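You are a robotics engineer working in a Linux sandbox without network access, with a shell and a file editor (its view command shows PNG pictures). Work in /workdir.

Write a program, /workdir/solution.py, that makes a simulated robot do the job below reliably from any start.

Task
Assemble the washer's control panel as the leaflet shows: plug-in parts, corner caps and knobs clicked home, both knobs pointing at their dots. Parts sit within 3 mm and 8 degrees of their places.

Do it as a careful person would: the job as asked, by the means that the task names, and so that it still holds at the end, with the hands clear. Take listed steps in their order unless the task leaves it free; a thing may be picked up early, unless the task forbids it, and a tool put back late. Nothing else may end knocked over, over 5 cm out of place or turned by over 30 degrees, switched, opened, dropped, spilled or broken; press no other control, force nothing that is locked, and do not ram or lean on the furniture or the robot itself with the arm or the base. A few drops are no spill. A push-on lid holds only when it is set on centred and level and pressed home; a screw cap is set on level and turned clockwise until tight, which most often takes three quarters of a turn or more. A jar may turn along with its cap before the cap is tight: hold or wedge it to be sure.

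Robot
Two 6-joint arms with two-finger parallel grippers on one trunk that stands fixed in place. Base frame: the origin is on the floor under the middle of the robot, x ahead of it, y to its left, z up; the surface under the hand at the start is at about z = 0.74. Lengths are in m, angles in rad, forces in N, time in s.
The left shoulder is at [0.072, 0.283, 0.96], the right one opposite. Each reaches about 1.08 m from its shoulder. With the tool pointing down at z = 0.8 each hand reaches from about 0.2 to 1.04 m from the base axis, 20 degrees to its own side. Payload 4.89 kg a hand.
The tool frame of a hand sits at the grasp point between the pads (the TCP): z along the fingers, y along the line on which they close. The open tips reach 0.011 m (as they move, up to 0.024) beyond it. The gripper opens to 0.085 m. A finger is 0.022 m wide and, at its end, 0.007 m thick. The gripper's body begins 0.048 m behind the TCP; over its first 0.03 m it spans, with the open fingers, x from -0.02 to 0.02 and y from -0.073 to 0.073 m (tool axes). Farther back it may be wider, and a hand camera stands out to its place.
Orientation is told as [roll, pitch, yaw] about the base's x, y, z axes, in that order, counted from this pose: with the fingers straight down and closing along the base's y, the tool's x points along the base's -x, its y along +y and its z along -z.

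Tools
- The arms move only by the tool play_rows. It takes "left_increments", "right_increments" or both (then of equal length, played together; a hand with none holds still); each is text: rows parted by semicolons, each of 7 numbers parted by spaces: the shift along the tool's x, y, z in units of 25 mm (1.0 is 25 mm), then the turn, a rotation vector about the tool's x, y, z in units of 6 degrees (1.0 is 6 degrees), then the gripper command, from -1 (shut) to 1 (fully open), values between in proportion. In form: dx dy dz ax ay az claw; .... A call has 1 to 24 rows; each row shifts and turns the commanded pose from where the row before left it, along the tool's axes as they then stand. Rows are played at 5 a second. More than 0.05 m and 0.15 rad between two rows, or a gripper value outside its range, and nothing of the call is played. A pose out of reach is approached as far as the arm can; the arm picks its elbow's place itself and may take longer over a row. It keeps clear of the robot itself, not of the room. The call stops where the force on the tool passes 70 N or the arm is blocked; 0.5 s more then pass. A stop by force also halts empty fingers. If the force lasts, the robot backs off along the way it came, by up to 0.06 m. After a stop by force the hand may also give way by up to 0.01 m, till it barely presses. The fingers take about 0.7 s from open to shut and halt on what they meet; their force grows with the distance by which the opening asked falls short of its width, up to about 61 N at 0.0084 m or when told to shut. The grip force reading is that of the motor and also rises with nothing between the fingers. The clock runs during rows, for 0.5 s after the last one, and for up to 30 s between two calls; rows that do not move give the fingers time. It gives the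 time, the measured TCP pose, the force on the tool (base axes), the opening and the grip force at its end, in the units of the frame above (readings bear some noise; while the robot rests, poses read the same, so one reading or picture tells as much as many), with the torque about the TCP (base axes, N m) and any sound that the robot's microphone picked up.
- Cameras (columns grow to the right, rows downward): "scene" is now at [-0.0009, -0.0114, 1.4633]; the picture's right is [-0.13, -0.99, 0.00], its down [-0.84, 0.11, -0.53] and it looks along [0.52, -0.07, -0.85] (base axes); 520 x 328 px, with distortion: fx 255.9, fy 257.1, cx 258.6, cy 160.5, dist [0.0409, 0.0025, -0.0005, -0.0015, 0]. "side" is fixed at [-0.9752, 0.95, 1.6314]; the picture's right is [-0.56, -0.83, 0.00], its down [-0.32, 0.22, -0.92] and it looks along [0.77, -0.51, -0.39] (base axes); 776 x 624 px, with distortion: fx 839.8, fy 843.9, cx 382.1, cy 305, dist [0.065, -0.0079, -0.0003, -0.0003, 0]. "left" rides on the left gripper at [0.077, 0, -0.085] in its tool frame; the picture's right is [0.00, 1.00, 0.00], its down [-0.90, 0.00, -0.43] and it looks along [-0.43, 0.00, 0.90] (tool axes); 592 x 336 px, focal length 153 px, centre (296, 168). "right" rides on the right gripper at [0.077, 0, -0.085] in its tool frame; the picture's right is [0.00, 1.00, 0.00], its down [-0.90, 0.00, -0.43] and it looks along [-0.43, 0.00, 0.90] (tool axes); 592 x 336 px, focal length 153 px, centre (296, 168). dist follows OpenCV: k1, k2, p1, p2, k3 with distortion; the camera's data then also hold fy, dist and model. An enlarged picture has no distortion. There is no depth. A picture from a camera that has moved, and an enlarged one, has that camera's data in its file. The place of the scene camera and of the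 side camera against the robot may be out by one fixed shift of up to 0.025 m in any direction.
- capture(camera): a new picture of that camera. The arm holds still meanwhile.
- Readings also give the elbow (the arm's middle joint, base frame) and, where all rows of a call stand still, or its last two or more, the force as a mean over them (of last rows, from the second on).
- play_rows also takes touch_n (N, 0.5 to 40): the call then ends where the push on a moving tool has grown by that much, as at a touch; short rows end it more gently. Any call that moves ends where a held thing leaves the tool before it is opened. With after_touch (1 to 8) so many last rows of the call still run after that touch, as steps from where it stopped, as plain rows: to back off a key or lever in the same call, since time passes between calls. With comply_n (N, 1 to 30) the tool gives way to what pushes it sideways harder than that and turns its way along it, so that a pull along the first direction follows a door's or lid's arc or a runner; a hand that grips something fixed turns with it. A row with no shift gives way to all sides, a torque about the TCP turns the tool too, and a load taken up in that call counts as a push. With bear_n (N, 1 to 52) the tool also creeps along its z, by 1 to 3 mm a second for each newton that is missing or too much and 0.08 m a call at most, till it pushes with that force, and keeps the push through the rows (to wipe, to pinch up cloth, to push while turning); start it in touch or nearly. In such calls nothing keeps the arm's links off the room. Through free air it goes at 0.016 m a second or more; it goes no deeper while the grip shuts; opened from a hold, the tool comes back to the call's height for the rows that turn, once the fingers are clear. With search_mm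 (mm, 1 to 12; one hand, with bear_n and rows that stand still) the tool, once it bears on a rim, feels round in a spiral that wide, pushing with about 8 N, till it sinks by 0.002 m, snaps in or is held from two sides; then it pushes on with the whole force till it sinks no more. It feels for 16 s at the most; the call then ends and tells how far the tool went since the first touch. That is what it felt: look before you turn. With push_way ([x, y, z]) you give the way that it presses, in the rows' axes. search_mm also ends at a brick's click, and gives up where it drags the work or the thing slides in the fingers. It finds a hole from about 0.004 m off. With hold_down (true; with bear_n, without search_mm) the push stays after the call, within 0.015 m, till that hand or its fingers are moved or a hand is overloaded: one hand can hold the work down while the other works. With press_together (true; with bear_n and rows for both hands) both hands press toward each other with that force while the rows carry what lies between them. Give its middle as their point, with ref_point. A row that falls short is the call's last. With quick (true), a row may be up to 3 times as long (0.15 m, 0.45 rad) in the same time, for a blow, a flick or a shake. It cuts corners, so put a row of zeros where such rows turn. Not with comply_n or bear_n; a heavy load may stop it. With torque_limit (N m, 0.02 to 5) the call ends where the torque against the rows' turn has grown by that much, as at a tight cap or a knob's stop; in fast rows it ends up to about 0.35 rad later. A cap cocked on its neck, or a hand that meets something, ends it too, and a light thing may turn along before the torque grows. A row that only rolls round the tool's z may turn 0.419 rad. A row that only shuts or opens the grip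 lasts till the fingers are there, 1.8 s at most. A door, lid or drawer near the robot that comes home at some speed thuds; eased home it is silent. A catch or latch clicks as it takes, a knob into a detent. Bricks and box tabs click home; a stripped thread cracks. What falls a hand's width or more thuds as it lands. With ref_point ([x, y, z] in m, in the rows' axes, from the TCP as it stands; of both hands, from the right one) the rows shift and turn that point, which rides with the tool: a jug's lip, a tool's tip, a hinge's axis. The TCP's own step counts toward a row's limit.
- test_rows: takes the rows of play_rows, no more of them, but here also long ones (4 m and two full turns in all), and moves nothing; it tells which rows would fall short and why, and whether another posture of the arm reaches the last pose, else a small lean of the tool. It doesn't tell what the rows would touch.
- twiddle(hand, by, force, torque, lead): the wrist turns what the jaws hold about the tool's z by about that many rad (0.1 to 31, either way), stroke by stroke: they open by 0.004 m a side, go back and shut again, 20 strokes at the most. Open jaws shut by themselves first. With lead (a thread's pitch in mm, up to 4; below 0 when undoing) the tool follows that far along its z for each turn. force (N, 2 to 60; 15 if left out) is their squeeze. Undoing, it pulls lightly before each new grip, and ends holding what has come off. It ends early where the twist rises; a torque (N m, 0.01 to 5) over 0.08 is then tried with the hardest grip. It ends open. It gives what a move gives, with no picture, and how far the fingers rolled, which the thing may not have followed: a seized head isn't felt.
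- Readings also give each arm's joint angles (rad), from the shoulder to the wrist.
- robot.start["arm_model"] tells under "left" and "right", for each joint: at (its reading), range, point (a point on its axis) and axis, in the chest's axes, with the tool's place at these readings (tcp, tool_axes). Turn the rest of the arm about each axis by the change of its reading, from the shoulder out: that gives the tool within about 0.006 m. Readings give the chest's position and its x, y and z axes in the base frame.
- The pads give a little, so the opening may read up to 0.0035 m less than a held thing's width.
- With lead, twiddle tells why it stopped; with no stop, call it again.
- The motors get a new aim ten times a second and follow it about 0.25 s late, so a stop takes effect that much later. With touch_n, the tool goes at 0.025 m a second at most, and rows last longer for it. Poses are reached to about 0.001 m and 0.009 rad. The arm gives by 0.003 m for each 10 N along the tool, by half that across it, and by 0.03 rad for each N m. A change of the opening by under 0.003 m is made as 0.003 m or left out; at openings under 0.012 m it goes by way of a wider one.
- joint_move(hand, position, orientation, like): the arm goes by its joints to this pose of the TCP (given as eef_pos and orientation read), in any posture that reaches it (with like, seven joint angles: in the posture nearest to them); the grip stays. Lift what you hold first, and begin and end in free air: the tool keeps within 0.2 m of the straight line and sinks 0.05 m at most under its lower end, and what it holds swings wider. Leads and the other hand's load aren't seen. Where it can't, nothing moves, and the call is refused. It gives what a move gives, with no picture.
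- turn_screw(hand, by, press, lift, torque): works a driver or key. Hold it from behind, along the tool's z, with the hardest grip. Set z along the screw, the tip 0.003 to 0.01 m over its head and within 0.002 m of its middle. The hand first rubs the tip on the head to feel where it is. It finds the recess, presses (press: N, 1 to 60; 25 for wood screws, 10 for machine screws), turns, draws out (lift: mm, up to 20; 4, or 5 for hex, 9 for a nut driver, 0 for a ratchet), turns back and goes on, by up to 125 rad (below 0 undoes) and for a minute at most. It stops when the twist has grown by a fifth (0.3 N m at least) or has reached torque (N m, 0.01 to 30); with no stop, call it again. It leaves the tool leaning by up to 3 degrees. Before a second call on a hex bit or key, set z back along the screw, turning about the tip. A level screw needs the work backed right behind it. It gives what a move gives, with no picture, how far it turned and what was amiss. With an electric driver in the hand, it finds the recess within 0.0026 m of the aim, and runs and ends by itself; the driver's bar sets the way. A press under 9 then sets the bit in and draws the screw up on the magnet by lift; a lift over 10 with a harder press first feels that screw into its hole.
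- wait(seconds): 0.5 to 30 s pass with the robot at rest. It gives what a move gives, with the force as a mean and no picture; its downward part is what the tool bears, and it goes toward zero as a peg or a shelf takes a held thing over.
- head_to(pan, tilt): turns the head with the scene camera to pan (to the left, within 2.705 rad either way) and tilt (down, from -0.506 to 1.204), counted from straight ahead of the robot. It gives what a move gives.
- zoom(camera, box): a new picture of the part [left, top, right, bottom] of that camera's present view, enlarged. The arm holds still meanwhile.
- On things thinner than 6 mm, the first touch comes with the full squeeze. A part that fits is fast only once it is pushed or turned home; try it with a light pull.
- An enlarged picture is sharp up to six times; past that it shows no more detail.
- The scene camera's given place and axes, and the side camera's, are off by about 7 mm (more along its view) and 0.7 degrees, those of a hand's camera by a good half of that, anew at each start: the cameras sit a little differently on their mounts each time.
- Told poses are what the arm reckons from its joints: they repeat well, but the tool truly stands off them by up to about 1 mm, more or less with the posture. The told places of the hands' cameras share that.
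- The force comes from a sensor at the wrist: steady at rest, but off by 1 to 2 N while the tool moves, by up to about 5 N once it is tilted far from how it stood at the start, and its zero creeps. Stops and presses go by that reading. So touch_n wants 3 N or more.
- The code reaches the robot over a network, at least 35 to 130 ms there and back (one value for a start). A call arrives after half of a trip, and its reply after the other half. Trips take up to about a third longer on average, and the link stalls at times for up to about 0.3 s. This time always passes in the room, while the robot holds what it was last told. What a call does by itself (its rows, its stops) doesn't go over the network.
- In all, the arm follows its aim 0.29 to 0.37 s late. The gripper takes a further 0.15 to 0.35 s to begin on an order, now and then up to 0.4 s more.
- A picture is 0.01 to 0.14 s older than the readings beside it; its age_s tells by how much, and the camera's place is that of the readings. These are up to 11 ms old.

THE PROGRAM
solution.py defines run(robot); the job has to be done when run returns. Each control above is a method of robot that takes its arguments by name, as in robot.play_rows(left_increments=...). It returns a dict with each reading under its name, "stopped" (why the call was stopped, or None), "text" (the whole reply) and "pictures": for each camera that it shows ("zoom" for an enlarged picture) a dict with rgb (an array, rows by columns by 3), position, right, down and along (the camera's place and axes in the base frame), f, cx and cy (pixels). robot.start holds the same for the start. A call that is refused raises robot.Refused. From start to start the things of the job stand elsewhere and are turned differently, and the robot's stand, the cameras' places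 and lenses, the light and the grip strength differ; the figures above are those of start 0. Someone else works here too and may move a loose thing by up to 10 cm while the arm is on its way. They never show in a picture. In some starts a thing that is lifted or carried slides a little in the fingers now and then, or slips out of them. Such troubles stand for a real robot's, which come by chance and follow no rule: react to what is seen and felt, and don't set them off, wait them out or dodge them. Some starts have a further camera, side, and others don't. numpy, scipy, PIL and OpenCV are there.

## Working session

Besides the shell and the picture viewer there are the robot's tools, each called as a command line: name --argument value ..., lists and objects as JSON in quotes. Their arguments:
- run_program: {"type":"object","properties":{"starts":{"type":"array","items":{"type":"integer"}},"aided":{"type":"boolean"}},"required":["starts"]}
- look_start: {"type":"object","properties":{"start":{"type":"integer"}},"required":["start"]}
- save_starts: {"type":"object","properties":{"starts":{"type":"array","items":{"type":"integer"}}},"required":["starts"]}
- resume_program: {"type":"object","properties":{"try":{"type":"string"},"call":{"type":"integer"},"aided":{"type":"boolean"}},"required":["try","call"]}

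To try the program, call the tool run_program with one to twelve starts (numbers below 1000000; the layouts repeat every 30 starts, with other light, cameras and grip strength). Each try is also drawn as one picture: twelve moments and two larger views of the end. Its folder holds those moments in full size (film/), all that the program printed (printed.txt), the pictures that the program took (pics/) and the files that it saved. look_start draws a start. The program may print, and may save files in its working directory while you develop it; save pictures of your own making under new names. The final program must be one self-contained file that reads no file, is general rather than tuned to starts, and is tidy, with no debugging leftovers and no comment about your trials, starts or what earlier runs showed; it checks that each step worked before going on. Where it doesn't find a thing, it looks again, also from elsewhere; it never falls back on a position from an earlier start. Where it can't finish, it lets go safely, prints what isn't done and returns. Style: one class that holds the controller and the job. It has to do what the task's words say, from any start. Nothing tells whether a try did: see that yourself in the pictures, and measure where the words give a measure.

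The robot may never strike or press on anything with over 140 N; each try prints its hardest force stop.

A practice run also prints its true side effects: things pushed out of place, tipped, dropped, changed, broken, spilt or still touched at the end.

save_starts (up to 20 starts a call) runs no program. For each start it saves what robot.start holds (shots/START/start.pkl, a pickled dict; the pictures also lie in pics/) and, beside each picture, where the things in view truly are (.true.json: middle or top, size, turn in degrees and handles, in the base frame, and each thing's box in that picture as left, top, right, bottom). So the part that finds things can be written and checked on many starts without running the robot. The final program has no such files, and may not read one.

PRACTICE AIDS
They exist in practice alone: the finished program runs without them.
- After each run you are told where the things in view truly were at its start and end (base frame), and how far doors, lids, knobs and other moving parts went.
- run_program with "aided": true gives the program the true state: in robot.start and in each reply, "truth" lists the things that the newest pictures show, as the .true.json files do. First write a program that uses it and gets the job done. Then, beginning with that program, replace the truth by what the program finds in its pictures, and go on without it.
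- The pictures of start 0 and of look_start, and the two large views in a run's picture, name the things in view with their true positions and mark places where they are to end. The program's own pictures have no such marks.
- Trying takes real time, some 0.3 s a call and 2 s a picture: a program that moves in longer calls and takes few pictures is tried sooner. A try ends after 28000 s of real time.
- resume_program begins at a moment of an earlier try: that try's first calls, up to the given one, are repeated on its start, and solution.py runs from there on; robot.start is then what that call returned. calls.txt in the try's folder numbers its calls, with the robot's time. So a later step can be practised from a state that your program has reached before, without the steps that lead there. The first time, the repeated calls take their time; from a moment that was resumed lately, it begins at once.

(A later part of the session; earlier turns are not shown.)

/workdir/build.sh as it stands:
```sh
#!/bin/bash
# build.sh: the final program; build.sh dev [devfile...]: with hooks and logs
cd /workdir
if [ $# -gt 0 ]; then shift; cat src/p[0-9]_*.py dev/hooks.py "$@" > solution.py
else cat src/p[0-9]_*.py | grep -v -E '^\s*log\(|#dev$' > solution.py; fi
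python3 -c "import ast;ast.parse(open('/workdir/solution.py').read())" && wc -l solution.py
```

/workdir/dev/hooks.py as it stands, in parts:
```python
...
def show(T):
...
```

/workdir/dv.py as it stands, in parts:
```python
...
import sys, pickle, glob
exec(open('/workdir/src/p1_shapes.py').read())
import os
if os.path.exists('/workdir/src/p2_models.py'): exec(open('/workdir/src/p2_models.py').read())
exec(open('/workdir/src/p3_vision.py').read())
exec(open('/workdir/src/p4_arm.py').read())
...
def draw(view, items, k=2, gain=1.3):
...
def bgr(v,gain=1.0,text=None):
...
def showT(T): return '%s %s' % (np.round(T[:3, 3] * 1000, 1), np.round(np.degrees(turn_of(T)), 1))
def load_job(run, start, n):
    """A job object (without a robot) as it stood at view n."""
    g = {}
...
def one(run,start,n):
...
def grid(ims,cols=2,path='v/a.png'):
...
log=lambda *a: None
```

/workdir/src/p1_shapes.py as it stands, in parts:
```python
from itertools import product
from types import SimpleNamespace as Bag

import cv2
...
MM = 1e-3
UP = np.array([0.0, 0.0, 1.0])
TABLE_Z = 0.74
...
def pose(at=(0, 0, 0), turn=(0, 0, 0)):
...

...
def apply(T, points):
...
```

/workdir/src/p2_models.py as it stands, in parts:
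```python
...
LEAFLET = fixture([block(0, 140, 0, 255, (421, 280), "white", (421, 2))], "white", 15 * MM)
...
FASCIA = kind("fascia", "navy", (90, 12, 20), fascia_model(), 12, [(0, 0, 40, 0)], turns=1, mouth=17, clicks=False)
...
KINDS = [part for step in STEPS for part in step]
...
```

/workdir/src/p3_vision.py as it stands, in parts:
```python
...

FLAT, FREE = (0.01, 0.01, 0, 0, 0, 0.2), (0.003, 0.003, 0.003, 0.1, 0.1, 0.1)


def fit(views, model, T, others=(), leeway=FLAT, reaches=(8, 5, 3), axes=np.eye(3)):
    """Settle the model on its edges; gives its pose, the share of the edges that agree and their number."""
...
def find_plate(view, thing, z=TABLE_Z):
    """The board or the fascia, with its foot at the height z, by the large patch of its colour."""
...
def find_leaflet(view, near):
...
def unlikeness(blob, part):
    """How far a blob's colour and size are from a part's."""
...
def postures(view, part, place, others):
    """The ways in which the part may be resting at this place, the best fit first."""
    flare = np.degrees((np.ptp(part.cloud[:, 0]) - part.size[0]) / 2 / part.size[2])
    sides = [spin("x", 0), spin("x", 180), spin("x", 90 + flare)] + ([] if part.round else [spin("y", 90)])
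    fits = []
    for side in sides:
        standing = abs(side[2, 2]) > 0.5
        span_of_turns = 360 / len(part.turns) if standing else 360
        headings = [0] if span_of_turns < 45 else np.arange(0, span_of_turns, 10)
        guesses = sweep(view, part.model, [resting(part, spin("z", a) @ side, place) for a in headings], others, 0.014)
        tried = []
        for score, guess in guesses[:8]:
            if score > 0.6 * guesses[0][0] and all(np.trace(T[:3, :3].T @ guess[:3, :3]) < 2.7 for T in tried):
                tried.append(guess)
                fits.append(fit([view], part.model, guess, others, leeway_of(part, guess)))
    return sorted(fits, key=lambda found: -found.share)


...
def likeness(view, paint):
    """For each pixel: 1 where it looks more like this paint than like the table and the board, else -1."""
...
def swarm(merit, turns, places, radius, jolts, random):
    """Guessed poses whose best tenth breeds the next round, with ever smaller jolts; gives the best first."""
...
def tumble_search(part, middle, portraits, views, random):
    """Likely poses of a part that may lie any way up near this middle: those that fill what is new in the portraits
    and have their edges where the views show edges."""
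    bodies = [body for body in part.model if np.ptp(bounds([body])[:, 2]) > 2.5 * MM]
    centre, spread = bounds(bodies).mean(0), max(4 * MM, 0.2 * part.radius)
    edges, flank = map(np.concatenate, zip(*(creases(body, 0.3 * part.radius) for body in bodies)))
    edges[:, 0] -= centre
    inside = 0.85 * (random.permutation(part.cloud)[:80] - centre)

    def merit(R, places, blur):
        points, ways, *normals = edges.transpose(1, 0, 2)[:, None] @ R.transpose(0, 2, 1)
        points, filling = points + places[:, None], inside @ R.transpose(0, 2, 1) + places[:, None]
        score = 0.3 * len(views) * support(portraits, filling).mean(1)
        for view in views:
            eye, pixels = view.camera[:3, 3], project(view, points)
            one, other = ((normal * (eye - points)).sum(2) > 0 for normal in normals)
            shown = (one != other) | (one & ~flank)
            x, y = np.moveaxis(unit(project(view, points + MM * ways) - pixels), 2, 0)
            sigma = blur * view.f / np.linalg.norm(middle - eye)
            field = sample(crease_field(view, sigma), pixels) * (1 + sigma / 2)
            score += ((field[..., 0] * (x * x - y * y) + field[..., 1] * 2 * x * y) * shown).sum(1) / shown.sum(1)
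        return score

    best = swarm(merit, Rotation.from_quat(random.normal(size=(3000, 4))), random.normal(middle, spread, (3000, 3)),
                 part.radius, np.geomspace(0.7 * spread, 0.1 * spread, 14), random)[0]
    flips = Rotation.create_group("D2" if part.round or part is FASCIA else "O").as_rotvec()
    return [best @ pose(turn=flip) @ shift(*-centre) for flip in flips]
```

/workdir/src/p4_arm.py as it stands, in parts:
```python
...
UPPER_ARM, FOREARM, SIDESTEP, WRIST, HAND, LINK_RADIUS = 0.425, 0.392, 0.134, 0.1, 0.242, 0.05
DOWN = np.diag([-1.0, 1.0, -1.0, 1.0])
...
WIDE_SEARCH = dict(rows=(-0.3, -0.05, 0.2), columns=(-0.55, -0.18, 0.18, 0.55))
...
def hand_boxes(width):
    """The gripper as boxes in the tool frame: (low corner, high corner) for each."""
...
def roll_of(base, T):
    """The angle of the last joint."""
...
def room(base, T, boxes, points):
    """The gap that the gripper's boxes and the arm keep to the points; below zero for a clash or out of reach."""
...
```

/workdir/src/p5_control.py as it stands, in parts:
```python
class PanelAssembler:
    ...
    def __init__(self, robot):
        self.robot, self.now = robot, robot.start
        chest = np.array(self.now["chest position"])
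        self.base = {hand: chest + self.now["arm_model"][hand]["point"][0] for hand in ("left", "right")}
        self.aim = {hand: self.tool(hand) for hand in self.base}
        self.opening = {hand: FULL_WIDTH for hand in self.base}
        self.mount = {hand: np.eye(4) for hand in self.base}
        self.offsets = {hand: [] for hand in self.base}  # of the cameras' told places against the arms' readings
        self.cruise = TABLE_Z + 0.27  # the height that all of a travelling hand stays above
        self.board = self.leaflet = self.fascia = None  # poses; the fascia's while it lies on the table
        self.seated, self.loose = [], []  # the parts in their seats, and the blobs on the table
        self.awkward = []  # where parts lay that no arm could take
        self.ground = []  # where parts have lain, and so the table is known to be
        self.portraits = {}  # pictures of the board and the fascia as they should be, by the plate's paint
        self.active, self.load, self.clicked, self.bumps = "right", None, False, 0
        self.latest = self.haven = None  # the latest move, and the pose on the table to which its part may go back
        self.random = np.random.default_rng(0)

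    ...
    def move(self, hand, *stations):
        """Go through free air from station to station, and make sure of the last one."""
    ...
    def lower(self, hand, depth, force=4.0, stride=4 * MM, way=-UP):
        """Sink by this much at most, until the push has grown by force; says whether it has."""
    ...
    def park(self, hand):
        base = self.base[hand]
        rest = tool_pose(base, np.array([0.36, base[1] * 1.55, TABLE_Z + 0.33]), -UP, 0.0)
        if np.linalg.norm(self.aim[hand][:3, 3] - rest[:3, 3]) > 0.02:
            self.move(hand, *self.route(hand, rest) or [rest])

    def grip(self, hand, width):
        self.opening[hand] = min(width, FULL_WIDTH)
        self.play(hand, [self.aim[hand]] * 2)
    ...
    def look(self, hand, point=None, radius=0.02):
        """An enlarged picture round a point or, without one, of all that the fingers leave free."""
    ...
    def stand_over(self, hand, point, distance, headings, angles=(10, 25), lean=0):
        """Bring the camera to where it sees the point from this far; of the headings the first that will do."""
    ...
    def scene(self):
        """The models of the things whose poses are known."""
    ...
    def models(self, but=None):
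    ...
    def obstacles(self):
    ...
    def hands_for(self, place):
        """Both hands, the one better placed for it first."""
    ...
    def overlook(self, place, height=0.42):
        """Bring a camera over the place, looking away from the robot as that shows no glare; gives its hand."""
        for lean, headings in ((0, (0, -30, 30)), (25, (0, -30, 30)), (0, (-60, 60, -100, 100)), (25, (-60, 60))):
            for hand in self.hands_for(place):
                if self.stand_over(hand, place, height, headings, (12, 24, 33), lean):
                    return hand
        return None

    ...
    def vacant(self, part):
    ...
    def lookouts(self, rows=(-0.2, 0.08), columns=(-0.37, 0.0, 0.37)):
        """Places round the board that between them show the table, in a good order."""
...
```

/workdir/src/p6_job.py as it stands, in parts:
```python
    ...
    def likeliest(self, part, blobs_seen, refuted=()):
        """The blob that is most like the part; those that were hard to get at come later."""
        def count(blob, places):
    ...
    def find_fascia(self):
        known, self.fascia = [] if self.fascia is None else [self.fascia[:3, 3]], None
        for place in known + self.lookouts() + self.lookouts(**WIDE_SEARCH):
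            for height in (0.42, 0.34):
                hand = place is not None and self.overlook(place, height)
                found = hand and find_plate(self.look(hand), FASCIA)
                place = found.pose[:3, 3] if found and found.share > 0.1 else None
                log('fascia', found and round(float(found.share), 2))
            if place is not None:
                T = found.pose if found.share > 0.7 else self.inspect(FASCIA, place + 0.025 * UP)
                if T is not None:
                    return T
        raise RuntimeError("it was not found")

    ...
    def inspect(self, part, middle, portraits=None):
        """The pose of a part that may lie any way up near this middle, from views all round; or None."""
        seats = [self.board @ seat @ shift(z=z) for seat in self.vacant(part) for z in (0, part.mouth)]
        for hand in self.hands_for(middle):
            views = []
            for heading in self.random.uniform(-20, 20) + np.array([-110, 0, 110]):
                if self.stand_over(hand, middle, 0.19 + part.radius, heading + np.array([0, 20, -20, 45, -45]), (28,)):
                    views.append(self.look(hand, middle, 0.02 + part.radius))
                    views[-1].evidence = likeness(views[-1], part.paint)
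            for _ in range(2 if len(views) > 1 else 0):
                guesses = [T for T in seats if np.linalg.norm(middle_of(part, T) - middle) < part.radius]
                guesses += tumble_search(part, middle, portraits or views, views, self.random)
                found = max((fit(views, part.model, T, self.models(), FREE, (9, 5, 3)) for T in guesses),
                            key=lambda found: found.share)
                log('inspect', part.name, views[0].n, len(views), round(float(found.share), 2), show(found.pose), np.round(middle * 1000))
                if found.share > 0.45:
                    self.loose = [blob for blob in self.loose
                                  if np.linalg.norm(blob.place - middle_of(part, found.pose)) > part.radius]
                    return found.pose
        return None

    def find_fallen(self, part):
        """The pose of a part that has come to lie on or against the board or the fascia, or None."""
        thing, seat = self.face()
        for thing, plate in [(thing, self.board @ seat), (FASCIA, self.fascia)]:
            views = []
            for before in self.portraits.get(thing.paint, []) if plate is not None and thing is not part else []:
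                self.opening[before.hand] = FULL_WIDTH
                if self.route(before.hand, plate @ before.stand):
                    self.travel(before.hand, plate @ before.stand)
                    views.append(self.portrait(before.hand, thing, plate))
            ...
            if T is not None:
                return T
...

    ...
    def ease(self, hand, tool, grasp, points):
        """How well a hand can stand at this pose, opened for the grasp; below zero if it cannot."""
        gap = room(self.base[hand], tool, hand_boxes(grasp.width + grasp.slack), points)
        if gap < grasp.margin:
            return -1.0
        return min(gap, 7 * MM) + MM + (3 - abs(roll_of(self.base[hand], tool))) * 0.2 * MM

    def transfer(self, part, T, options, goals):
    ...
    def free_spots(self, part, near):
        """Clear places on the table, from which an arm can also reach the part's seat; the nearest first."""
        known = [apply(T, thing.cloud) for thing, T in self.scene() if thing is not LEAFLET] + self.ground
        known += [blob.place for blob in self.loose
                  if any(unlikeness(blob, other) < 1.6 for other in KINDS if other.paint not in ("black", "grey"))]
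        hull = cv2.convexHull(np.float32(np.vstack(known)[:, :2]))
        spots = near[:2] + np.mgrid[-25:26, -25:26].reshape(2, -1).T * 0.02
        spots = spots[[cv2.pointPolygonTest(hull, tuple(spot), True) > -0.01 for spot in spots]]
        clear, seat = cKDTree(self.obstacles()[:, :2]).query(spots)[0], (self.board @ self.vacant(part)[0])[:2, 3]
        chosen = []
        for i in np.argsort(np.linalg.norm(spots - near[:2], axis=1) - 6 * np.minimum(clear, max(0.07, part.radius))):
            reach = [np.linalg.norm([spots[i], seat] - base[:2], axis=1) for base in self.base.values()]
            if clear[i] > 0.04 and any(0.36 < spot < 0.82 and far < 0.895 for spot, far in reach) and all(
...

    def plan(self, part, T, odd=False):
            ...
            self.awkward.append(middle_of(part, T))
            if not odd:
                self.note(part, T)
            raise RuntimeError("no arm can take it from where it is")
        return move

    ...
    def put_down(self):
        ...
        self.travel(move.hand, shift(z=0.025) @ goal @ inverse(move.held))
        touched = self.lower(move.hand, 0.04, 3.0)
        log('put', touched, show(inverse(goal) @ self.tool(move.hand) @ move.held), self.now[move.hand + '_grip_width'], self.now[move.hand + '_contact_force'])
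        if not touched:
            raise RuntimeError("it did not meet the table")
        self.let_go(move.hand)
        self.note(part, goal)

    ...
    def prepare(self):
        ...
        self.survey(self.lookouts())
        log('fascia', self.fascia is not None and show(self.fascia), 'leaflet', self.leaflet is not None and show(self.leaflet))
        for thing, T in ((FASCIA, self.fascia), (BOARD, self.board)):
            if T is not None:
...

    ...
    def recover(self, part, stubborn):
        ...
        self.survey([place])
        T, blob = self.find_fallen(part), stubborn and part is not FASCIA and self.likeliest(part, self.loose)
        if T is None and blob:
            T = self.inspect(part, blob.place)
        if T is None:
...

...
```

```bash
cd /workdir && cp -r src src_bak4 && python3 - <<'E'
import re
def sub(path, old, new):
    s=open(path).read(); assert s.count(old)==1,(path,old,s.count(old)); open(path,'w').write(s.replace(old,new))
sub('src/p5_control.py','''        for lean, headings in ((0, (0, -30, 30)), (25, (0, -30, 30)), (0, (-60, 60, -100, 100)), (25, (-60, 60))):
            for hand in self.hands_for(place):
                if self.stand_over(hand, place, height, headings, (12, 24, 33), lean):
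''','''        ahead = (0, -30, 30)
        for lean, headings in ((0, ahead), (25, ahead), (-25, ahead), (0, (-60, 60, -100, 100)), (25, (-60, 60))):
            for hand in self.hands_for(place):
                if self.stand_over(hand, place, height, headings, np.array([12, 24, 33]) + min(lean, 0), lean):
''')
sub('src/p5_control.py','''        self.ground = []  # where parts have lain, and so the table is known to be
''','''        self.ground = None  # the outline round the things as they first lay, where the table is known to be
''')
sub('src/p6_job.py','''        gap = room(self.base[hand], tool, hand_boxes(grasp.width + grasp.slack), points)
        if gap < grasp.margin:
            return -1.0
        return min(gap, 7 * MM) + MM + (3 - abs(roll_of(self.base[hand], tool))) * 0.2 * MM
''','''        base = self.base[hand]
        gap = room(base, tool, hand_boxes(grasp.width + grasp.slack), points)
        if gap < grasp.margin:
            return -1.0
        stretch = max(np.linalg.norm(apply(tool, (0, 0, -HAND)) - base) - 0.85, 0.0)
        return min(gap, 7 * MM) + MM + (3 - abs(roll_of(base, tool))) * 0.2 * MM - 0.03 * stretch
''')
sub('src/p6_job.py','''        """Clear places on the table, from which an arm can also reach the part's seat; the nearest first."""
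        known = [apply(T, thing.cloud) for thing, T in self.scene() if thing is not LEAFLET] + self.ground
        known += [blob.place for blob in self.loose
                  if any(unlikeness(blob, other) < 1.6 for other in KINDS if other.paint not in ("black", "grey"))]
        hull = cv2.convexHull(np.float32(np.vstack(known)[:, :2]))
        spots = near[:2] + np.mgrid[-25:26, -25:26].reshape(2, -1).T * 0.02
        spots = spots[[cv2.pointPolygonTest(hull, tuple(spot), True) > -0.01 for spot in spots]]
        clear, seat = cKDTree(self.obstacles()[:, :2]).query(spots)[0], (self.board @ self.vacant(part)[0])[:2, 3]
        chosen = []
        for i in np.argsort(np.linalg.norm(spots - near[:2], axis=1) - 6 * np.minimum(clear, max(0.07, part.radius))):
''','''        """Clear places on the table, from which an arm can also reach the part's seat; those first that are near
        and well away from the table's edges."""
        spots = near[:2] + np.mgrid[-35:36, -35:36].reshape(2, -1).T * 0.02
        depth = np.array([cv2.pointPolygonTest(self.ground, tuple(spot), True) for spot in spots])
        spots, depth = spots[depth > 0], depth[depth > 0]
        clear, seat = cKDTree(self.obstacles()[:, :2]).query(spots)[0], (self.board @ self.vacant(part)[0])[:2, 3]
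        merit = 6 * np.minimum(clear, max(0.07, part.radius)) + 2 * np.minimum(depth, 0.08)
        chosen = []
        for i in np.argsort(np.linalg.norm(spots - near[:2], axis=1) - merit):
''')
sub('src/p6_job.py','''        log('fascia', self.fascia is not None and show(self.fascia), 'leaflet', self.leaflet is not None and show(self.leaflet))
''','''        known = [apply(T, thing.cloud) for thing, T in self.scene() if thing is not LEAFLET]
        known += [blob.place for blob in self.loose
                  if any(unlikeness(blob, part) < 1.6 for part in KINDS if part.paint not in ("black", "grey"))]
        self.ground = cv2.convexHull(np.float32(np.vstack(known)[:, :2]))
        log('fascia', self.fascia is not None and show(self.fascia), 'leaflet', self.leaflet is not None and show(self.leaflet))
''')
sub('src/p6_job.py','''        if not odd:
            self.ground.append(apply(T, part.cloud))
''','')
sub('src/p6_job.py','''        touched = self.lower(move.hand, 0.04, 3.0)
''','''        touched = self.lower(move.hand, 0.08, 3.0)
''')
sub('src/p6_job.py','''        if not touched:
            raise''','''        if not touched:
            self.haven = move.start
            raise''')
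sub('src/p6_job.py','''        known, self.fascia = [] if self.fascia is None else [self.fascia[:3, 3]], None
        for place in known + self.lookouts() + self.lookouts(**WIDE_SEARCH):
            for height in (0.42, 0.34):
                hand = place is not None and self.overlook(place, height)
                found = hand and find_plate(self.look(hand), FASCIA)
                place = found.pose[:3, 3] if found and found.share > 0.1 else None
                log('fascia', found and round(float(found.share), 2))
            if place is not None:
                T = found.pose if found.share > 0.7 else self.inspect(FASCIA, place + 0.025 * UP)
                if T is not None:
                    return T
''','''        """The fascia's pose, whether it lies on the table or has come down on the board."""
        known, self.fascia = [T[:3, 3] for T in (self.fascia, self.board) if T is not None], None
        for place in known + self.lookouts() + self.lookouts(**WIDE_SEARCH):
            for height in (0.42, 0.34):
                hand = place is not None and self.overlook(place, height)
                view = hand and self.look(hand)
                found = view and max((find_plate(view, FASCIA, TABLE_Z + z) for z in (0, 0.02, 0.04)), key=SHARE)
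                place = found.pose[:3, 3] if found and found.share > 0.1 else None
                log('fascia', found and round(float(found.share), 2), place)
            if place is not None:
                flat = found.share > 0.7 and place[2] < TABLE_Z + MM
                T = found.pose if flat else self.inspect(FASCIA, place + 0.01 * UP)
                if T is not None:
                    return T
''')
sub('src/p6_job.py','''                found = max((fit(views, part.model, T, self.models(), FREE, (9, 5, 3)) for T in guesses),
                            key=lambda found: found.share)
''','''                found = max((fit(views, part.model, T, self.models(), FREE, (9, 5, 3)) for T in guesses), key=SHARE)
''')
sub('src/p6_job.py','''                if found.share > 0.45:
                    self.loose''','''                if found.share > 0.45 and apply(found.pose, part.cloud)[:, 2].min() > TABLE_Z - 4 * MM:
                    self.loose''')
sub('src/p6_job.py','''if plate is not None and thing is not part else []:''','''if plate is not None else []:''')
sub('src/p6_job.py','''        T, blob = self.find_fallen(part), stubborn and part is not FASCIA and self.likeliest(part, self.loose)
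        if T is None and blob:
''','''        T = self.find_fascia() if part is FASCIA else self.find_fallen(part)
        blob = T is None and stubborn and self.likeliest(part, self.loose)
        if blob:
''')
sub('src/p3_vision.py','''FLAT, FREE = (0.01, 0.01, 0, 0, 0, 0.2), (0.003, 0.003, 0.003, 0.1, 0.1, 0.1)
''','''FLAT, FREE = (0.01, 0.01, 0, 0, 0, 0.2), (0.003, 0.003, 0.003, 0.1, 0.1, 0.1)
SHARE = attrgetter("share")
''')
sub('src/p1_shapes.py','''from itertools import product
''','''from itertools import product
from operator import attrgetter
''')
sub('src/p3_vision.py','''    return sorted(fits, key=lambda found: -found.share)''','''    return sorted(fits, key=SHARE, reverse=True)''')
sub('src/p3_vision.py','''    best = swarm(merit, Rotation.from_quat(random.normal(size=(3000, 4))), random.normal(middle, spread, (3000, 3)),
                 part.radius, np.geomspace(0.7 * spread, 0.1 * spread, 14), random)[0]
    flips = Rotation.create_group("D2" if part.round or part is FASCIA else "O").as_rotvec()
''','''    turns = Rotation.from_quat(random.normal(size=(3000, 4)) * ((0.1, 0.1, 1, 1) if part is FASCIA else 1))
    best = swarm(merit, turns, random.normal(middle, spread, (3000, 3)), part.radius,
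                 np.geomspace(0.7 * spread, 0.1 * spread, 14), random)[0]
    flips = Rotation.create_group("C2" if part is FASCIA else "D2" if part.round else "O").as_rotvec()
''')
sub('src/p3_vision.py','''    """Likely poses of a part that may lie any way up near this middle: those that fill what is new in the portraits
    and have their edges where the views show edges."""''','''    """Likely poses of a part that may lie any way up (the fascia: face up) near this middle: those that fill what is
    new in the portraits and have their edges where the views show edges."""''')
E
./build.sh dev dev/drops.py
cat > /tmp/a.py <<'E'
from dv import *
import time
# fascia offline: overhead views in recover, then inspect views
for s,first in ((50,251),(51,220),(54,244),(56,256),(57,242),(58,249),(60,229),(61,192)):
    g,job=load_job('024',s,first)
    job.fascia=None
    best=None
    for n in range(first-14,first):
        v=one('024',s,n)
        if v.tag.endswith('scan') or v.tag.endswith('find_board'):
            fs=[find_plate(v,FASCIA,TABLE_Z+z) for z in (0,0.02,0.04)]
            f=max(fs,key=SHARE)
            print(s,n,v.tag[-12:],[round(float(x.share),2) for x in fs], f.pose is not None and showT(f.pose))
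            if best is None and f.share>0.1: best=f
    vs=[one('024',s,first+i) for i in range(3)]
    for v in vs: v.evidence=likeness(v,'navy')
    others=[(m,T) for m,T in job.models()]
    for k in range(3):
        t=time.time()
        gs=tumble_search(FASCIA,best.pose[:3,3]+0.01*UP,vs,vs,np.random.default_rng(k))
        fs=[fit(vs,FASCIA.model,T,others,FREE,(9,5,3)) for T in gs]
        f=max(fs,key=SHARE)
        print('    ',[round(float(x.share),2) for x in fs],showT(f.pose),round(time.time()-t,1))
E
python3 /tmp/a.py
```

```text
1780 solution.py
50 246 r/find_board [0.25, 0.37, 0.36] [359.3 104.1 760. ] [0.  0.  0.2]
50 247 /survey/scan [0.42, 0.0, 0.46] [321.5 104.2 780. ] [0.  0.  1.9]
     [0.57, 0.82] [324.5 104.4 767.2] [  0.6 -11.7   1. ] 2.3
     [0.57, 0.82] [324.5 104.4 767.2] [  0.7 -11.7   1. ] 2.5
     [0.57, 0.82] [324.5 104.4 767.2] [  0.6 -11.7   1. ] 2.6
51 210 r/find_board [0.31, 0.49, 0.84] [520.6 -50.2 780. ] [  0.    0.  -89.7]
51 211 r/find_board [0.32, 0.46, 0.84] [521.1 -50.6 780. ] [  0.    0.  -89.8]
51 212 r/find_board [0.0, 0.0, 0.0] False
51 213 r/find_board [0.54, 0.37, 0.44] [541.4 -54.7 740. ] [ 0.   0.  90.3]
51 214 r/find_board [0.33, 0.46, 0.82] [518.2 -50.4 780. ] [  0.    0.  -89.7]
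51 215 r/find_board [0.36, 0.51, 0.8] [522.8 -50.7 780. ] [  0.    0.  -89.9]
51 216 /survey/scan [0.3, 0.4, 0.82] [520.  -49.7 780. ] [  0.    0.  -89.8]
     [0.77, 0.58] [519.4 -50.7 780.6] [  0.4  -0.2 -89.6] 2.6
     [0.77, 0.58] [519.4 -50.7 780.6] [  0.4  -0.2 -89.6] 2.4
     [0.77, 0.58] [519.4 -50.7 780.6] [  0.4  -0.2 -89.6] 2.2
54 239 r/find_board [0.0, 0.0, 0.0] False
54 240 /survey/scan [0.48, 0.58, 0.49] [421.2  35.  760. ] [ 0.   0.  -0.8]
     [0.85, 0.6] [420.4  34.8 765.6] [  0.1 -10.   -1.4] 2.4
     [0.85, 0.6] [420.4  34.8 765.6] [  0.1 -10.   -1.4] 2.4
     [0.85, 0.6] [420.4  34.8 765.6] [  0.1 -10.   -1.4] 2.2
56 246 r/find_board [0.3, 0.0, 0.0] [511.6  -5.4 740. ] [  0.    0.  -87.4]
56 247 r/find_board [0.29, 0.44, 0.85] [502.4 -11.1 780. ] [  0.    0.  -89.9]
56 248 r/find_board [0.0, 0.0, 0.0] False
56 249 r/find_board [0.0, 0.0, 0.0] False
56 250 r/find_board [0.3, 0.41, 0.78] [502.7 -10.6 780. ] [  0.   0. -90.]
56 251 r/find_board [0.34, 0.43, 0.82] [501.2 -10.5 780. ] [  0.    0.  -89.9]
56 252 /survey/scan [0.28, 0.37, 0.83] [502.3 -10.8 780. ] [  0.   0. -90.]
     [0.75, 0.56] [501.9 -10.7 780.5] [ -0.1  -0.2 -90. ] 2.6
     [0.75, 0.56] [501.9 -10.7 780.5] [ -0.   -0.2 -90. ] 2.7
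     [0.76, 0.56] [501.9 -10.7 780.5] [ -0.1  -0.2 -90. ] 2.6
57 232 r/find_board [0.3, 0.49, 0.85] [520.9  16.7 780. ] [  -0.    -0.  -104.8]
57 233 r/find_board [0.33, 0.49, 0.85] [520.9  16.8 780. ] [  -0.    -0.  -104.8]
57 234 r/find_board [0.11, 0.07, 0.08] [530.7  28.9 740. ] [ 0.   0.  82.9]
57 235 r/find_board [0.21, 0.17, 0.18] [471.6  39.  740. ] [  -0.    -0.  -105.2]
57 236 r/find_board [0.35, 0.47, 0.75] [522.4  17.1 780. ] [  -0.    -0.  -104.8]
57 237 r/find_board [0.31, 0.39, 0.67] [518.6  16.5 780. ] [  -0.    -0.  -104.6]
57 238 /survey/scan [0.29, 0.4, 0.83] [521.   16.8 780. ] [  -0.    -0.  -104.8]
     [0.59, 0.8] [520.7  17.1 780.3] [ 1.000e-01 -4.000e-01 -1.047e+02] 2.5
     [0.8, 0.6] [520.7  17.1 780.3] [ 1.000e-01 -4.000e-01 -1.047e+02] 2.4
     [0.81, 0.59] [520.7  17.1 780.3] [ 1.000e-01 -4.000e-01 -1.047e+02] 2.4
58 244 r/find_board [0.93, 0.41, 0.22] [370.7 -55.6 740. ] [ -0.   -0.  -92.3]
58 245 /survey/scan [0.92, 0.44, 0.27] [370.6 -55.3 740. ] [ -0.   -0.  -92.4]
     [0.91, 0.63] [370.2 -56.  740.4] [  0.3  -0.1 -92.4] 2.5
     [0.91, 0.63] [370.2 -56.  740.4] [  0.3  -0.1 -92.4] 2.6
     [0.91, 0.63] [370.2 -56.  740.4] [  0.3  -0.1 -92.4] 2.4
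60 223 r/find_board [0.97, 0.45, 0.24] [386.9 -45.5 740. ] [ -0.   -0.  -91.7]
60 224 r/find_board [0.97, 0.43, 0.23] [387.1 -45.5 740. ] [ -0.   -0.  -91.7]
60 225 /survey/scan [0.9, 0.43, 0.29] [386.9 -45.6 740. ] [ -0.   -0.  -91.7]
     [0.93, 0.65] [386.7 -45.5 740.8] [  0.5  -0.5 -91.7] 2.2
     [0.93, 0.65] [386.7 -45.5 740.8] [  0.5  -0.5 -91.7] 2.3
     [0.93, 0.65] [386.7 -45.5 740.8] [  0.5  -0.5 -91.7] 2.2
61 187 r/find_board [0.94, 0.42, 0.23] [466.6  67.3 740. ] [ 0.  0. 71.]
61 188 /survey/scan [0.88, 0.45, 0.28] [467.1  67.3 740. ] [ 0.   0.  70.9]
     [0.33, 0.28] [493.6  60.6 704.3] [-48.2 -37.7  59.9] 2.0
     [0.3, 0.23] [497.5  65.3 703. ] [-51.2 -40.4  59.2] 2.4
     [0.15, 0.18] [506.2  89.  710.5] [-49.5 -34.5  65. ] 2.4
```

```bash
cd /workdir && cat > /tmp/a.py <<'E'
from dv import *
for n in (35,38,66,147):
    g,job=load_job('024',53,n)
    v=one('024',53,n)
    part=[k for k in g['KINDS'] if k.name=='yellow relay'][0]
    job.travel=lambda hand,T: print('   travel',hand,showT(T@DOWN))
    e=job.likeliest(part,job.loose)
    print('  ', e and e.place, e and job.overlook(e.place,0.22))
for p,h in (((0.969,0.131,0.752),0.22),((0.97,-0.058,0.74),0.47),((0.90,-0.058,0.74),0.42),((1.02,-0.058,0.74),0.42)):
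    print(p,h,job.overlook(np.array(p),h))
E
python3 /tmp/a.py
```

```text
   travel right [930.9  12.8 888.5] [  0. -25.   0.]
   [0.94499859 0.01278224 0.7485    ] right
   travel right [928.5  13.4 892. ] [  0. -25.   0.]
   [0.94265111 0.01340327 0.752     ] right
   travel left [959.6  13.2 908.5] [  0. -25.   0.]
   [0.94339658 0.01316301 0.752     ] left
   travel left [961.5  13.4 908.5] [  0. -25.   0.]
   [0.94524726 0.01338556 0.752     ] left
   travel left [985.2 131.  908.5] [  0. -25.   0.]
(0.969, 0.131, 0.752) 0.22 left
   travel right [ 791.   -58.  1049.2] [0. 0. 0.]
(0.97, -0.058, 0.74) 0.47 right
   travel left [ 748.3  -58.  1007.2] [0. 0. 0.]
(0.9, -0.058, 0.74) 0.42 left
   travel left [ 913.4    3.5 1047.7] [ -6.5 -24.4 -29.5]
(1.02, -0.058, 0.74) 0.42 left
```

```bash
cd /workdir && cat > /tmp/a.py <<'E'
from dv import *
ims=[]
for n in range(0,6):
    v=one('024',53,n)
    print(n,v.tag,showT(v.camera))
    if 'leaflet' in v.tag:
        for near in ([1.02,-0.058,0.74],[1.09,-0.2,0.74],[1.09,0.09,0.74]):
            f=find_leaflet(v,np.array(near)); print('   ',round(float(f.share),2),f.count,showT(f.pose))
        ims.append(draw(v,[(LEAFLET.model,f.pose,[])],1,1.1))
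    else: ims.append(bgr(v,1.1))
grid(ims,2)
E
python3 /tmp/a.py; grep -h -o 'board \[[^]]*\].*' runs/02[04]_start*/log.txt | head -0; for d in runs/020_start* runs/024_start*; do echo $d $(sed -n 2p $d/log.txt | cut -c22-75) $(grep -m1 -o 'leaflet.*' $d/log.txt); done
```

```text
0 build/prepare/find_board [ 4.2640e+02 -2.0000e-01  1.1801e+03] [113.3 113.3  25.5]
1 build/prepare/find_board [6.8660e+02 3.0000e-01 1.1807e+03] [113.3 113.4  25.5]
2 build/prepare/find_leaflet [ 714.2  -60.  1134.3] [113.2 113.3  25.6]
    0.18 48 [966.5 -88.1 740. ] [  -0.   -0. -119.]
    0.0 0 [1090. -200.  740.] [  -0.   -0. -120.]
    0.0 0 [1090.   90.  740.] [  -0.   -0. -120.]
3 build/prepare/find_leaflet [ 784.  -210.4 1134.4] [113.2 113.3  25.6]
    1.0 67 [ 993.6 -128.1  740. ] [  0.    0.  -89.1]
    0.17 50 [1022.4 -151.4  740. ] [  0.    0.  -71.5]
    0.17 41 [1060.3  193.2  740. ] [  -0.    -0.  -119.9]
4 build/prepare/calibrate [858.9 -37.4 995.6] [136.  -77.9 -18. ]
5 build/prepare/calibrate [808.3 -16.  995.1] [153.2  20.4   4.3]
runs/020_start38 [ 542. -111.7 740. ] [ 0. 0. -86.8] mount [ 1. leaflet [ 717.7 -129. 740. ] [ -0. -0. -95.5]
runs/020_start39 [562.7 -29.6 740. ] [ 0. 0. -81.2] mount [-0.6 leaflet [688.3 -49.1 740. ] [ -0. -0. -94.6]
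runs/020_start40 [446.2 -62.1 740. ] [ 0. 0. -89.7] mount [ 1.3 - leaflet [ 688.7 -115.6 740. ] [ 0. 0. -83.2]
runs/020_start41 [ 669.9 -100. 740. ] [ 0. 0. -89.4] mount [-3. leaflet [ 866. -150.7 740. ] [ 0. 0. -80.2]
runs/020_start42 [546.7 -63.1 740. ] [ -0. -0. -94.5] mount [-3.7 - leaflet [ 726.7 -120.3 740. ] [ 0. 0. -89.7]
runs/020_start43 [463.5 56.3 740. ] [ 0. 0. -88.9] mount [ 1.1 - leaflet [683. 132.6 740. ] [ -0. -0. -93.9]
runs/020_start44 [501.4 91.2 740. ] [ -0. -0. -114.4] mount [-0. leaflet [653.7 129.2 740. ] [ -0. -0. -92.4]
runs/020_start45 [590.2 16.4 740. ] [ 0. 0. -87.2] mount [ 0.7 - leaflet [775.6 -74.3 740. ] [ 0. 0. -81.4]
runs/020_start46 [505.6 69.8 740. ] [ -0. -0. -90.9] mount [ 0.4 - leaflet [663.6 92.2 740. ] [ -0. -0. -92.2]
runs/020_start47 [524.6 19.8 740. ] [ -0. -0. -91.] mount [ 1.2 -0.7 leaflet [707.5 131.2 740. ] [ -0. -0. -91.3]
runs/020_start48 [534.9 82.6 740. ] [ 0. 0. -87.9] mount [-1.2 - leaflet [720.3 39.2 740. ] [ 0. 0. -86.2]
runs/020_start49 [454.2 9.2 740. ] [ -0. -0. -92.3] mount [ 3.4 - leaflet [668.3 -0.9 740. ] [ 0. 0. -83.3]
runs/024_start50 [480.7 93.5 740. ] [ -0. -0. -93.5] mount [0.7 2. leaflet [691.4 95.1 740. ] [ 0. 0. -85.8]
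runs/024_start51 [519.4 -50. 740. ] [ 0. 0. -89.5] mount [-1. - leaflet [ 722.8 -150.3 740. ] [ -0. -0. -92.]
runs/024_start52 [585.4 107.4 740. ] [ -0. -0. -92.3] mount [ 4.1 leaflet [789.6 119.4 740. ] [ 0. 0. -84.3]
runs/024_start53 [820. -58.4 740. ] [ 0. 0. -89.] mount [-2.8 1.7 leaflet False
runs/024_start54 [562.1 17.8 740. ] [ 0. 0. 90.7] mount [3.3 0.4 8 leaflet [711.8 14.2 740. ] [ 0. 0. -84.9]
runs/024_start55 [ 514.7 -117.3 740. ] [ 0. 0. -89.2] mount [2.4 leaflet [ 712.7 -229.7 740. ] [ -0. -0. -104.7]
runs/024_start56 [501.4 -9.7 740. ] [ 0. 0. -89.9] mount [-1.1 leaflet [697.1 -42.2 740. ] [ -0. -0. -93.8]
runs/024_start57 [520.8 17.4 740. ] [ -0. -0. -105.1] mount [ 1. leaflet [671.9 97.1 740. ] [ -0. -0. -93.6]
runs/024_start58 [497. -55.4 740. ] [ -0. -0. -90.4] mount [-3.2 - leaflet [702.9 42.3 740. ] [ -0. -0. -91.1]
runs/024_start59 [620.3 -15.6 740. ] [ -0. -0. -90.4] mount [-1.5 - leaflet [819.4 -79.9 740. ] [ -0. -0. -95.9]
runs/024_start60 [503.8 -45.4 740. ] [ -0. -0. -90.9] mount [0.6 0. leaflet [ 709.8 -108.7 740. ] [ 0. 0. -88.]
runs/024_start61 [588.2 68.9 740. ] [ 0. 0. 71.4] mount [-2.2 -0.1 leaflet [723. 70.8 740. ] [ 0. 0. -89.4]
```

View /workdir/v/a.png

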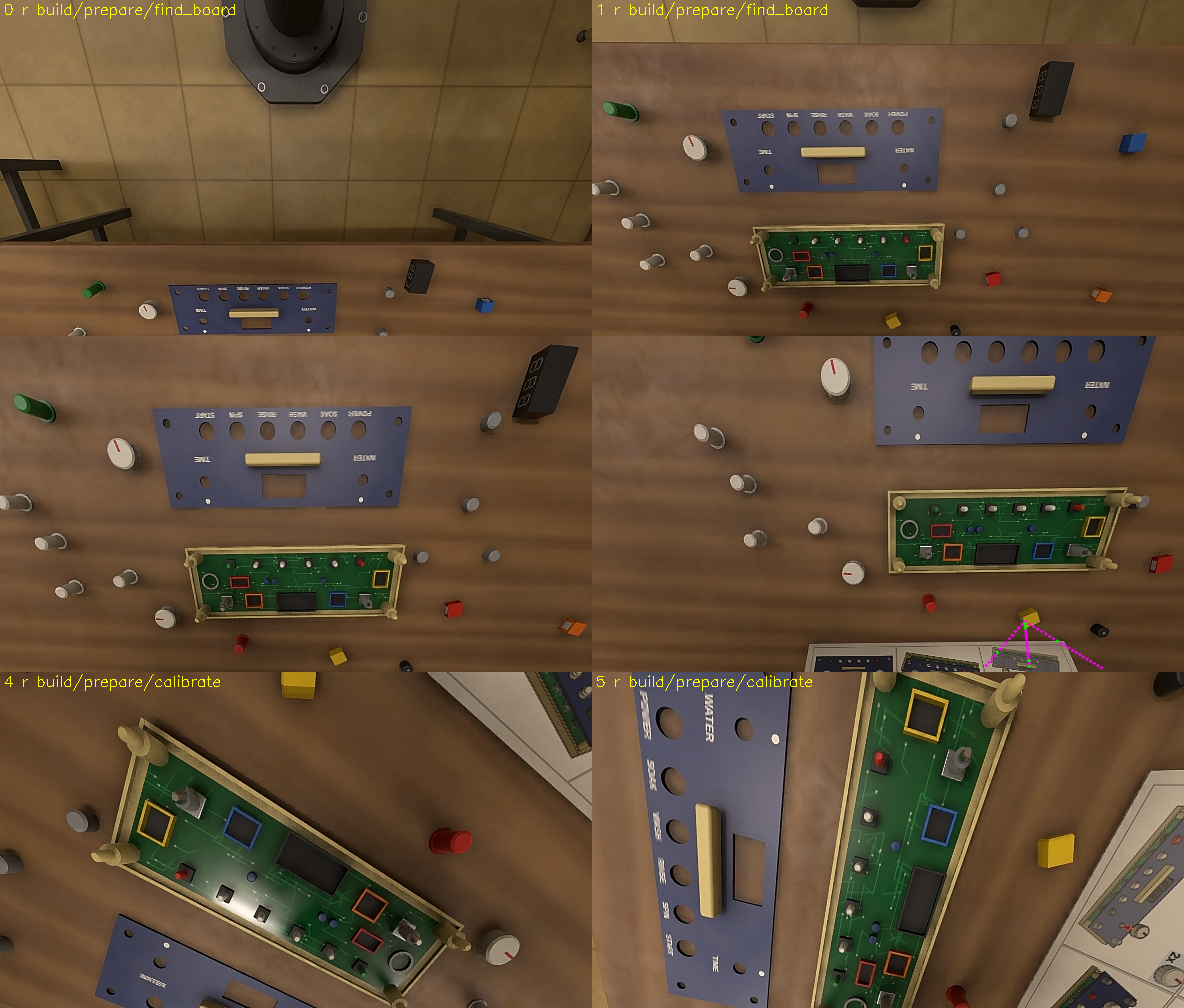

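```bash
cd /workdir && python3 - <<'E'
def sub(path, old, new):
    s=open(path).read(); assert s.count(old)==1,(path,old,s.count(old)); open(path,'w').write(s.replace(old,new))
sub('src/p5_control.py','''        ahead = (0, -30, 30)
        for lean, headings in ((0, ahead), (25, ahead), (-25, ahead), (0, (-60, 60, -100, 100)), (25, (-60, 60))):
            for hand in self.hands_for(place):
                if self.stand_over(hand, place, height, headings, np.array([12, 24, 33]) + min(lean, 0), lean):
                    return hand
''','''        for headings in ((0, -30, 30), (-60, 60, -100, 100)):
            for lean, angles in ((0, (12, 22)), (25, (12, 22)), (-25, (-13, -3, 6))):
                for hand in self.hands_for(place):
                    if self.stand_over(hand, place, height, headings, angles, lean):
                        return hand
''')
E
./build.sh dev dev/drops.py; python3 /tmp/a.py >/dev/null; cat > /tmp/a.py <<'E'
from dv import *
g,job=load_job('024',53,147)
job.travel=lambda hand,T: print('   travel',hand,showT(T@DOWN))
for p,h in (((0.969,0.131,0.752),0.22),((0.97,-0.058,0.74),0.47),((1.04,-0.2,0.74),0.47),((0.90,-0.058,0.74),0.42),((1.02,-0.058,0.74),0.42),((0.25,0,0.74),0.42),((0.25,0,0.74),0.22),((0.25,0.3,0.74),0.42),((0.25,0.3,0.74),0.22),((0.3,0.45,0.74),0.42),((0.3,0.45,0.74),0.22),((0.2,0.2,0.74),0.22),((0.15,0.37,0.74),0.42)):
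    print(p,h,job.overlook(np.array(p),h))
E
python3 /tmp/a.py
```

```text
1780 solution.py
   travel left [992.3 131.  911.5] [  0. -25.   0.]
(0.969, 0.131, 0.752) 0.22 left
   travel left [ 833.6  -58.  1098.4] [  0. -25.   0.]
(0.97, -0.058, 0.74) 0.47 left
   travel right [ 903.6 -200.  1098.4] [  0. -25.   0.]
(1.04, -0.2, 0.74) 0.47 right
   travel right [ 819.7  -58.  1044.4] [0. 0. 0.]
(0.9, -0.058, 0.74) 0.42 right
   travel left [ 924.2   -2.7 1055.5] [ -6.5 -24.4 -29.5]
(1.02, -0.058, 0.74) 0.42 left
   travel left [ 239.7    0.  1065.8] [0. 0. 0.]
(0.25, 0, 0.74) 0.42 left
   travel left [281.3   0.  870.2] [0. 0. 0.]
(0.25, 0, 0.74) 0.22 left
   travel left [ 378.3  300.  1039.7] [ 0. 25.  0.]
(0.25, 0.3, 0.74) 0.42 left
   travel left [281.3 300.  870.2] [0. 0. 0.]
(0.25, 0.3, 0.74) 0.22 left
   travel left [ 428.3  450.  1039.7] [ 0. 25.  0.]
(0.3, 0.45, 0.74) 0.42 left
   travel left [331.3 450.  870.2] [0. 0. 0.]
(0.3, 0.45, 0.74) 0.22 left
   travel left [231.3 200.  870.2] [0. 0. 0.]
(0.2, 0.2, 0.74) 0.22 left
   travel left [ 278.3  370.  1039.7] [ 0. 25.  0.]
(0.15, 0.37, 0.74) 0.42 left
```

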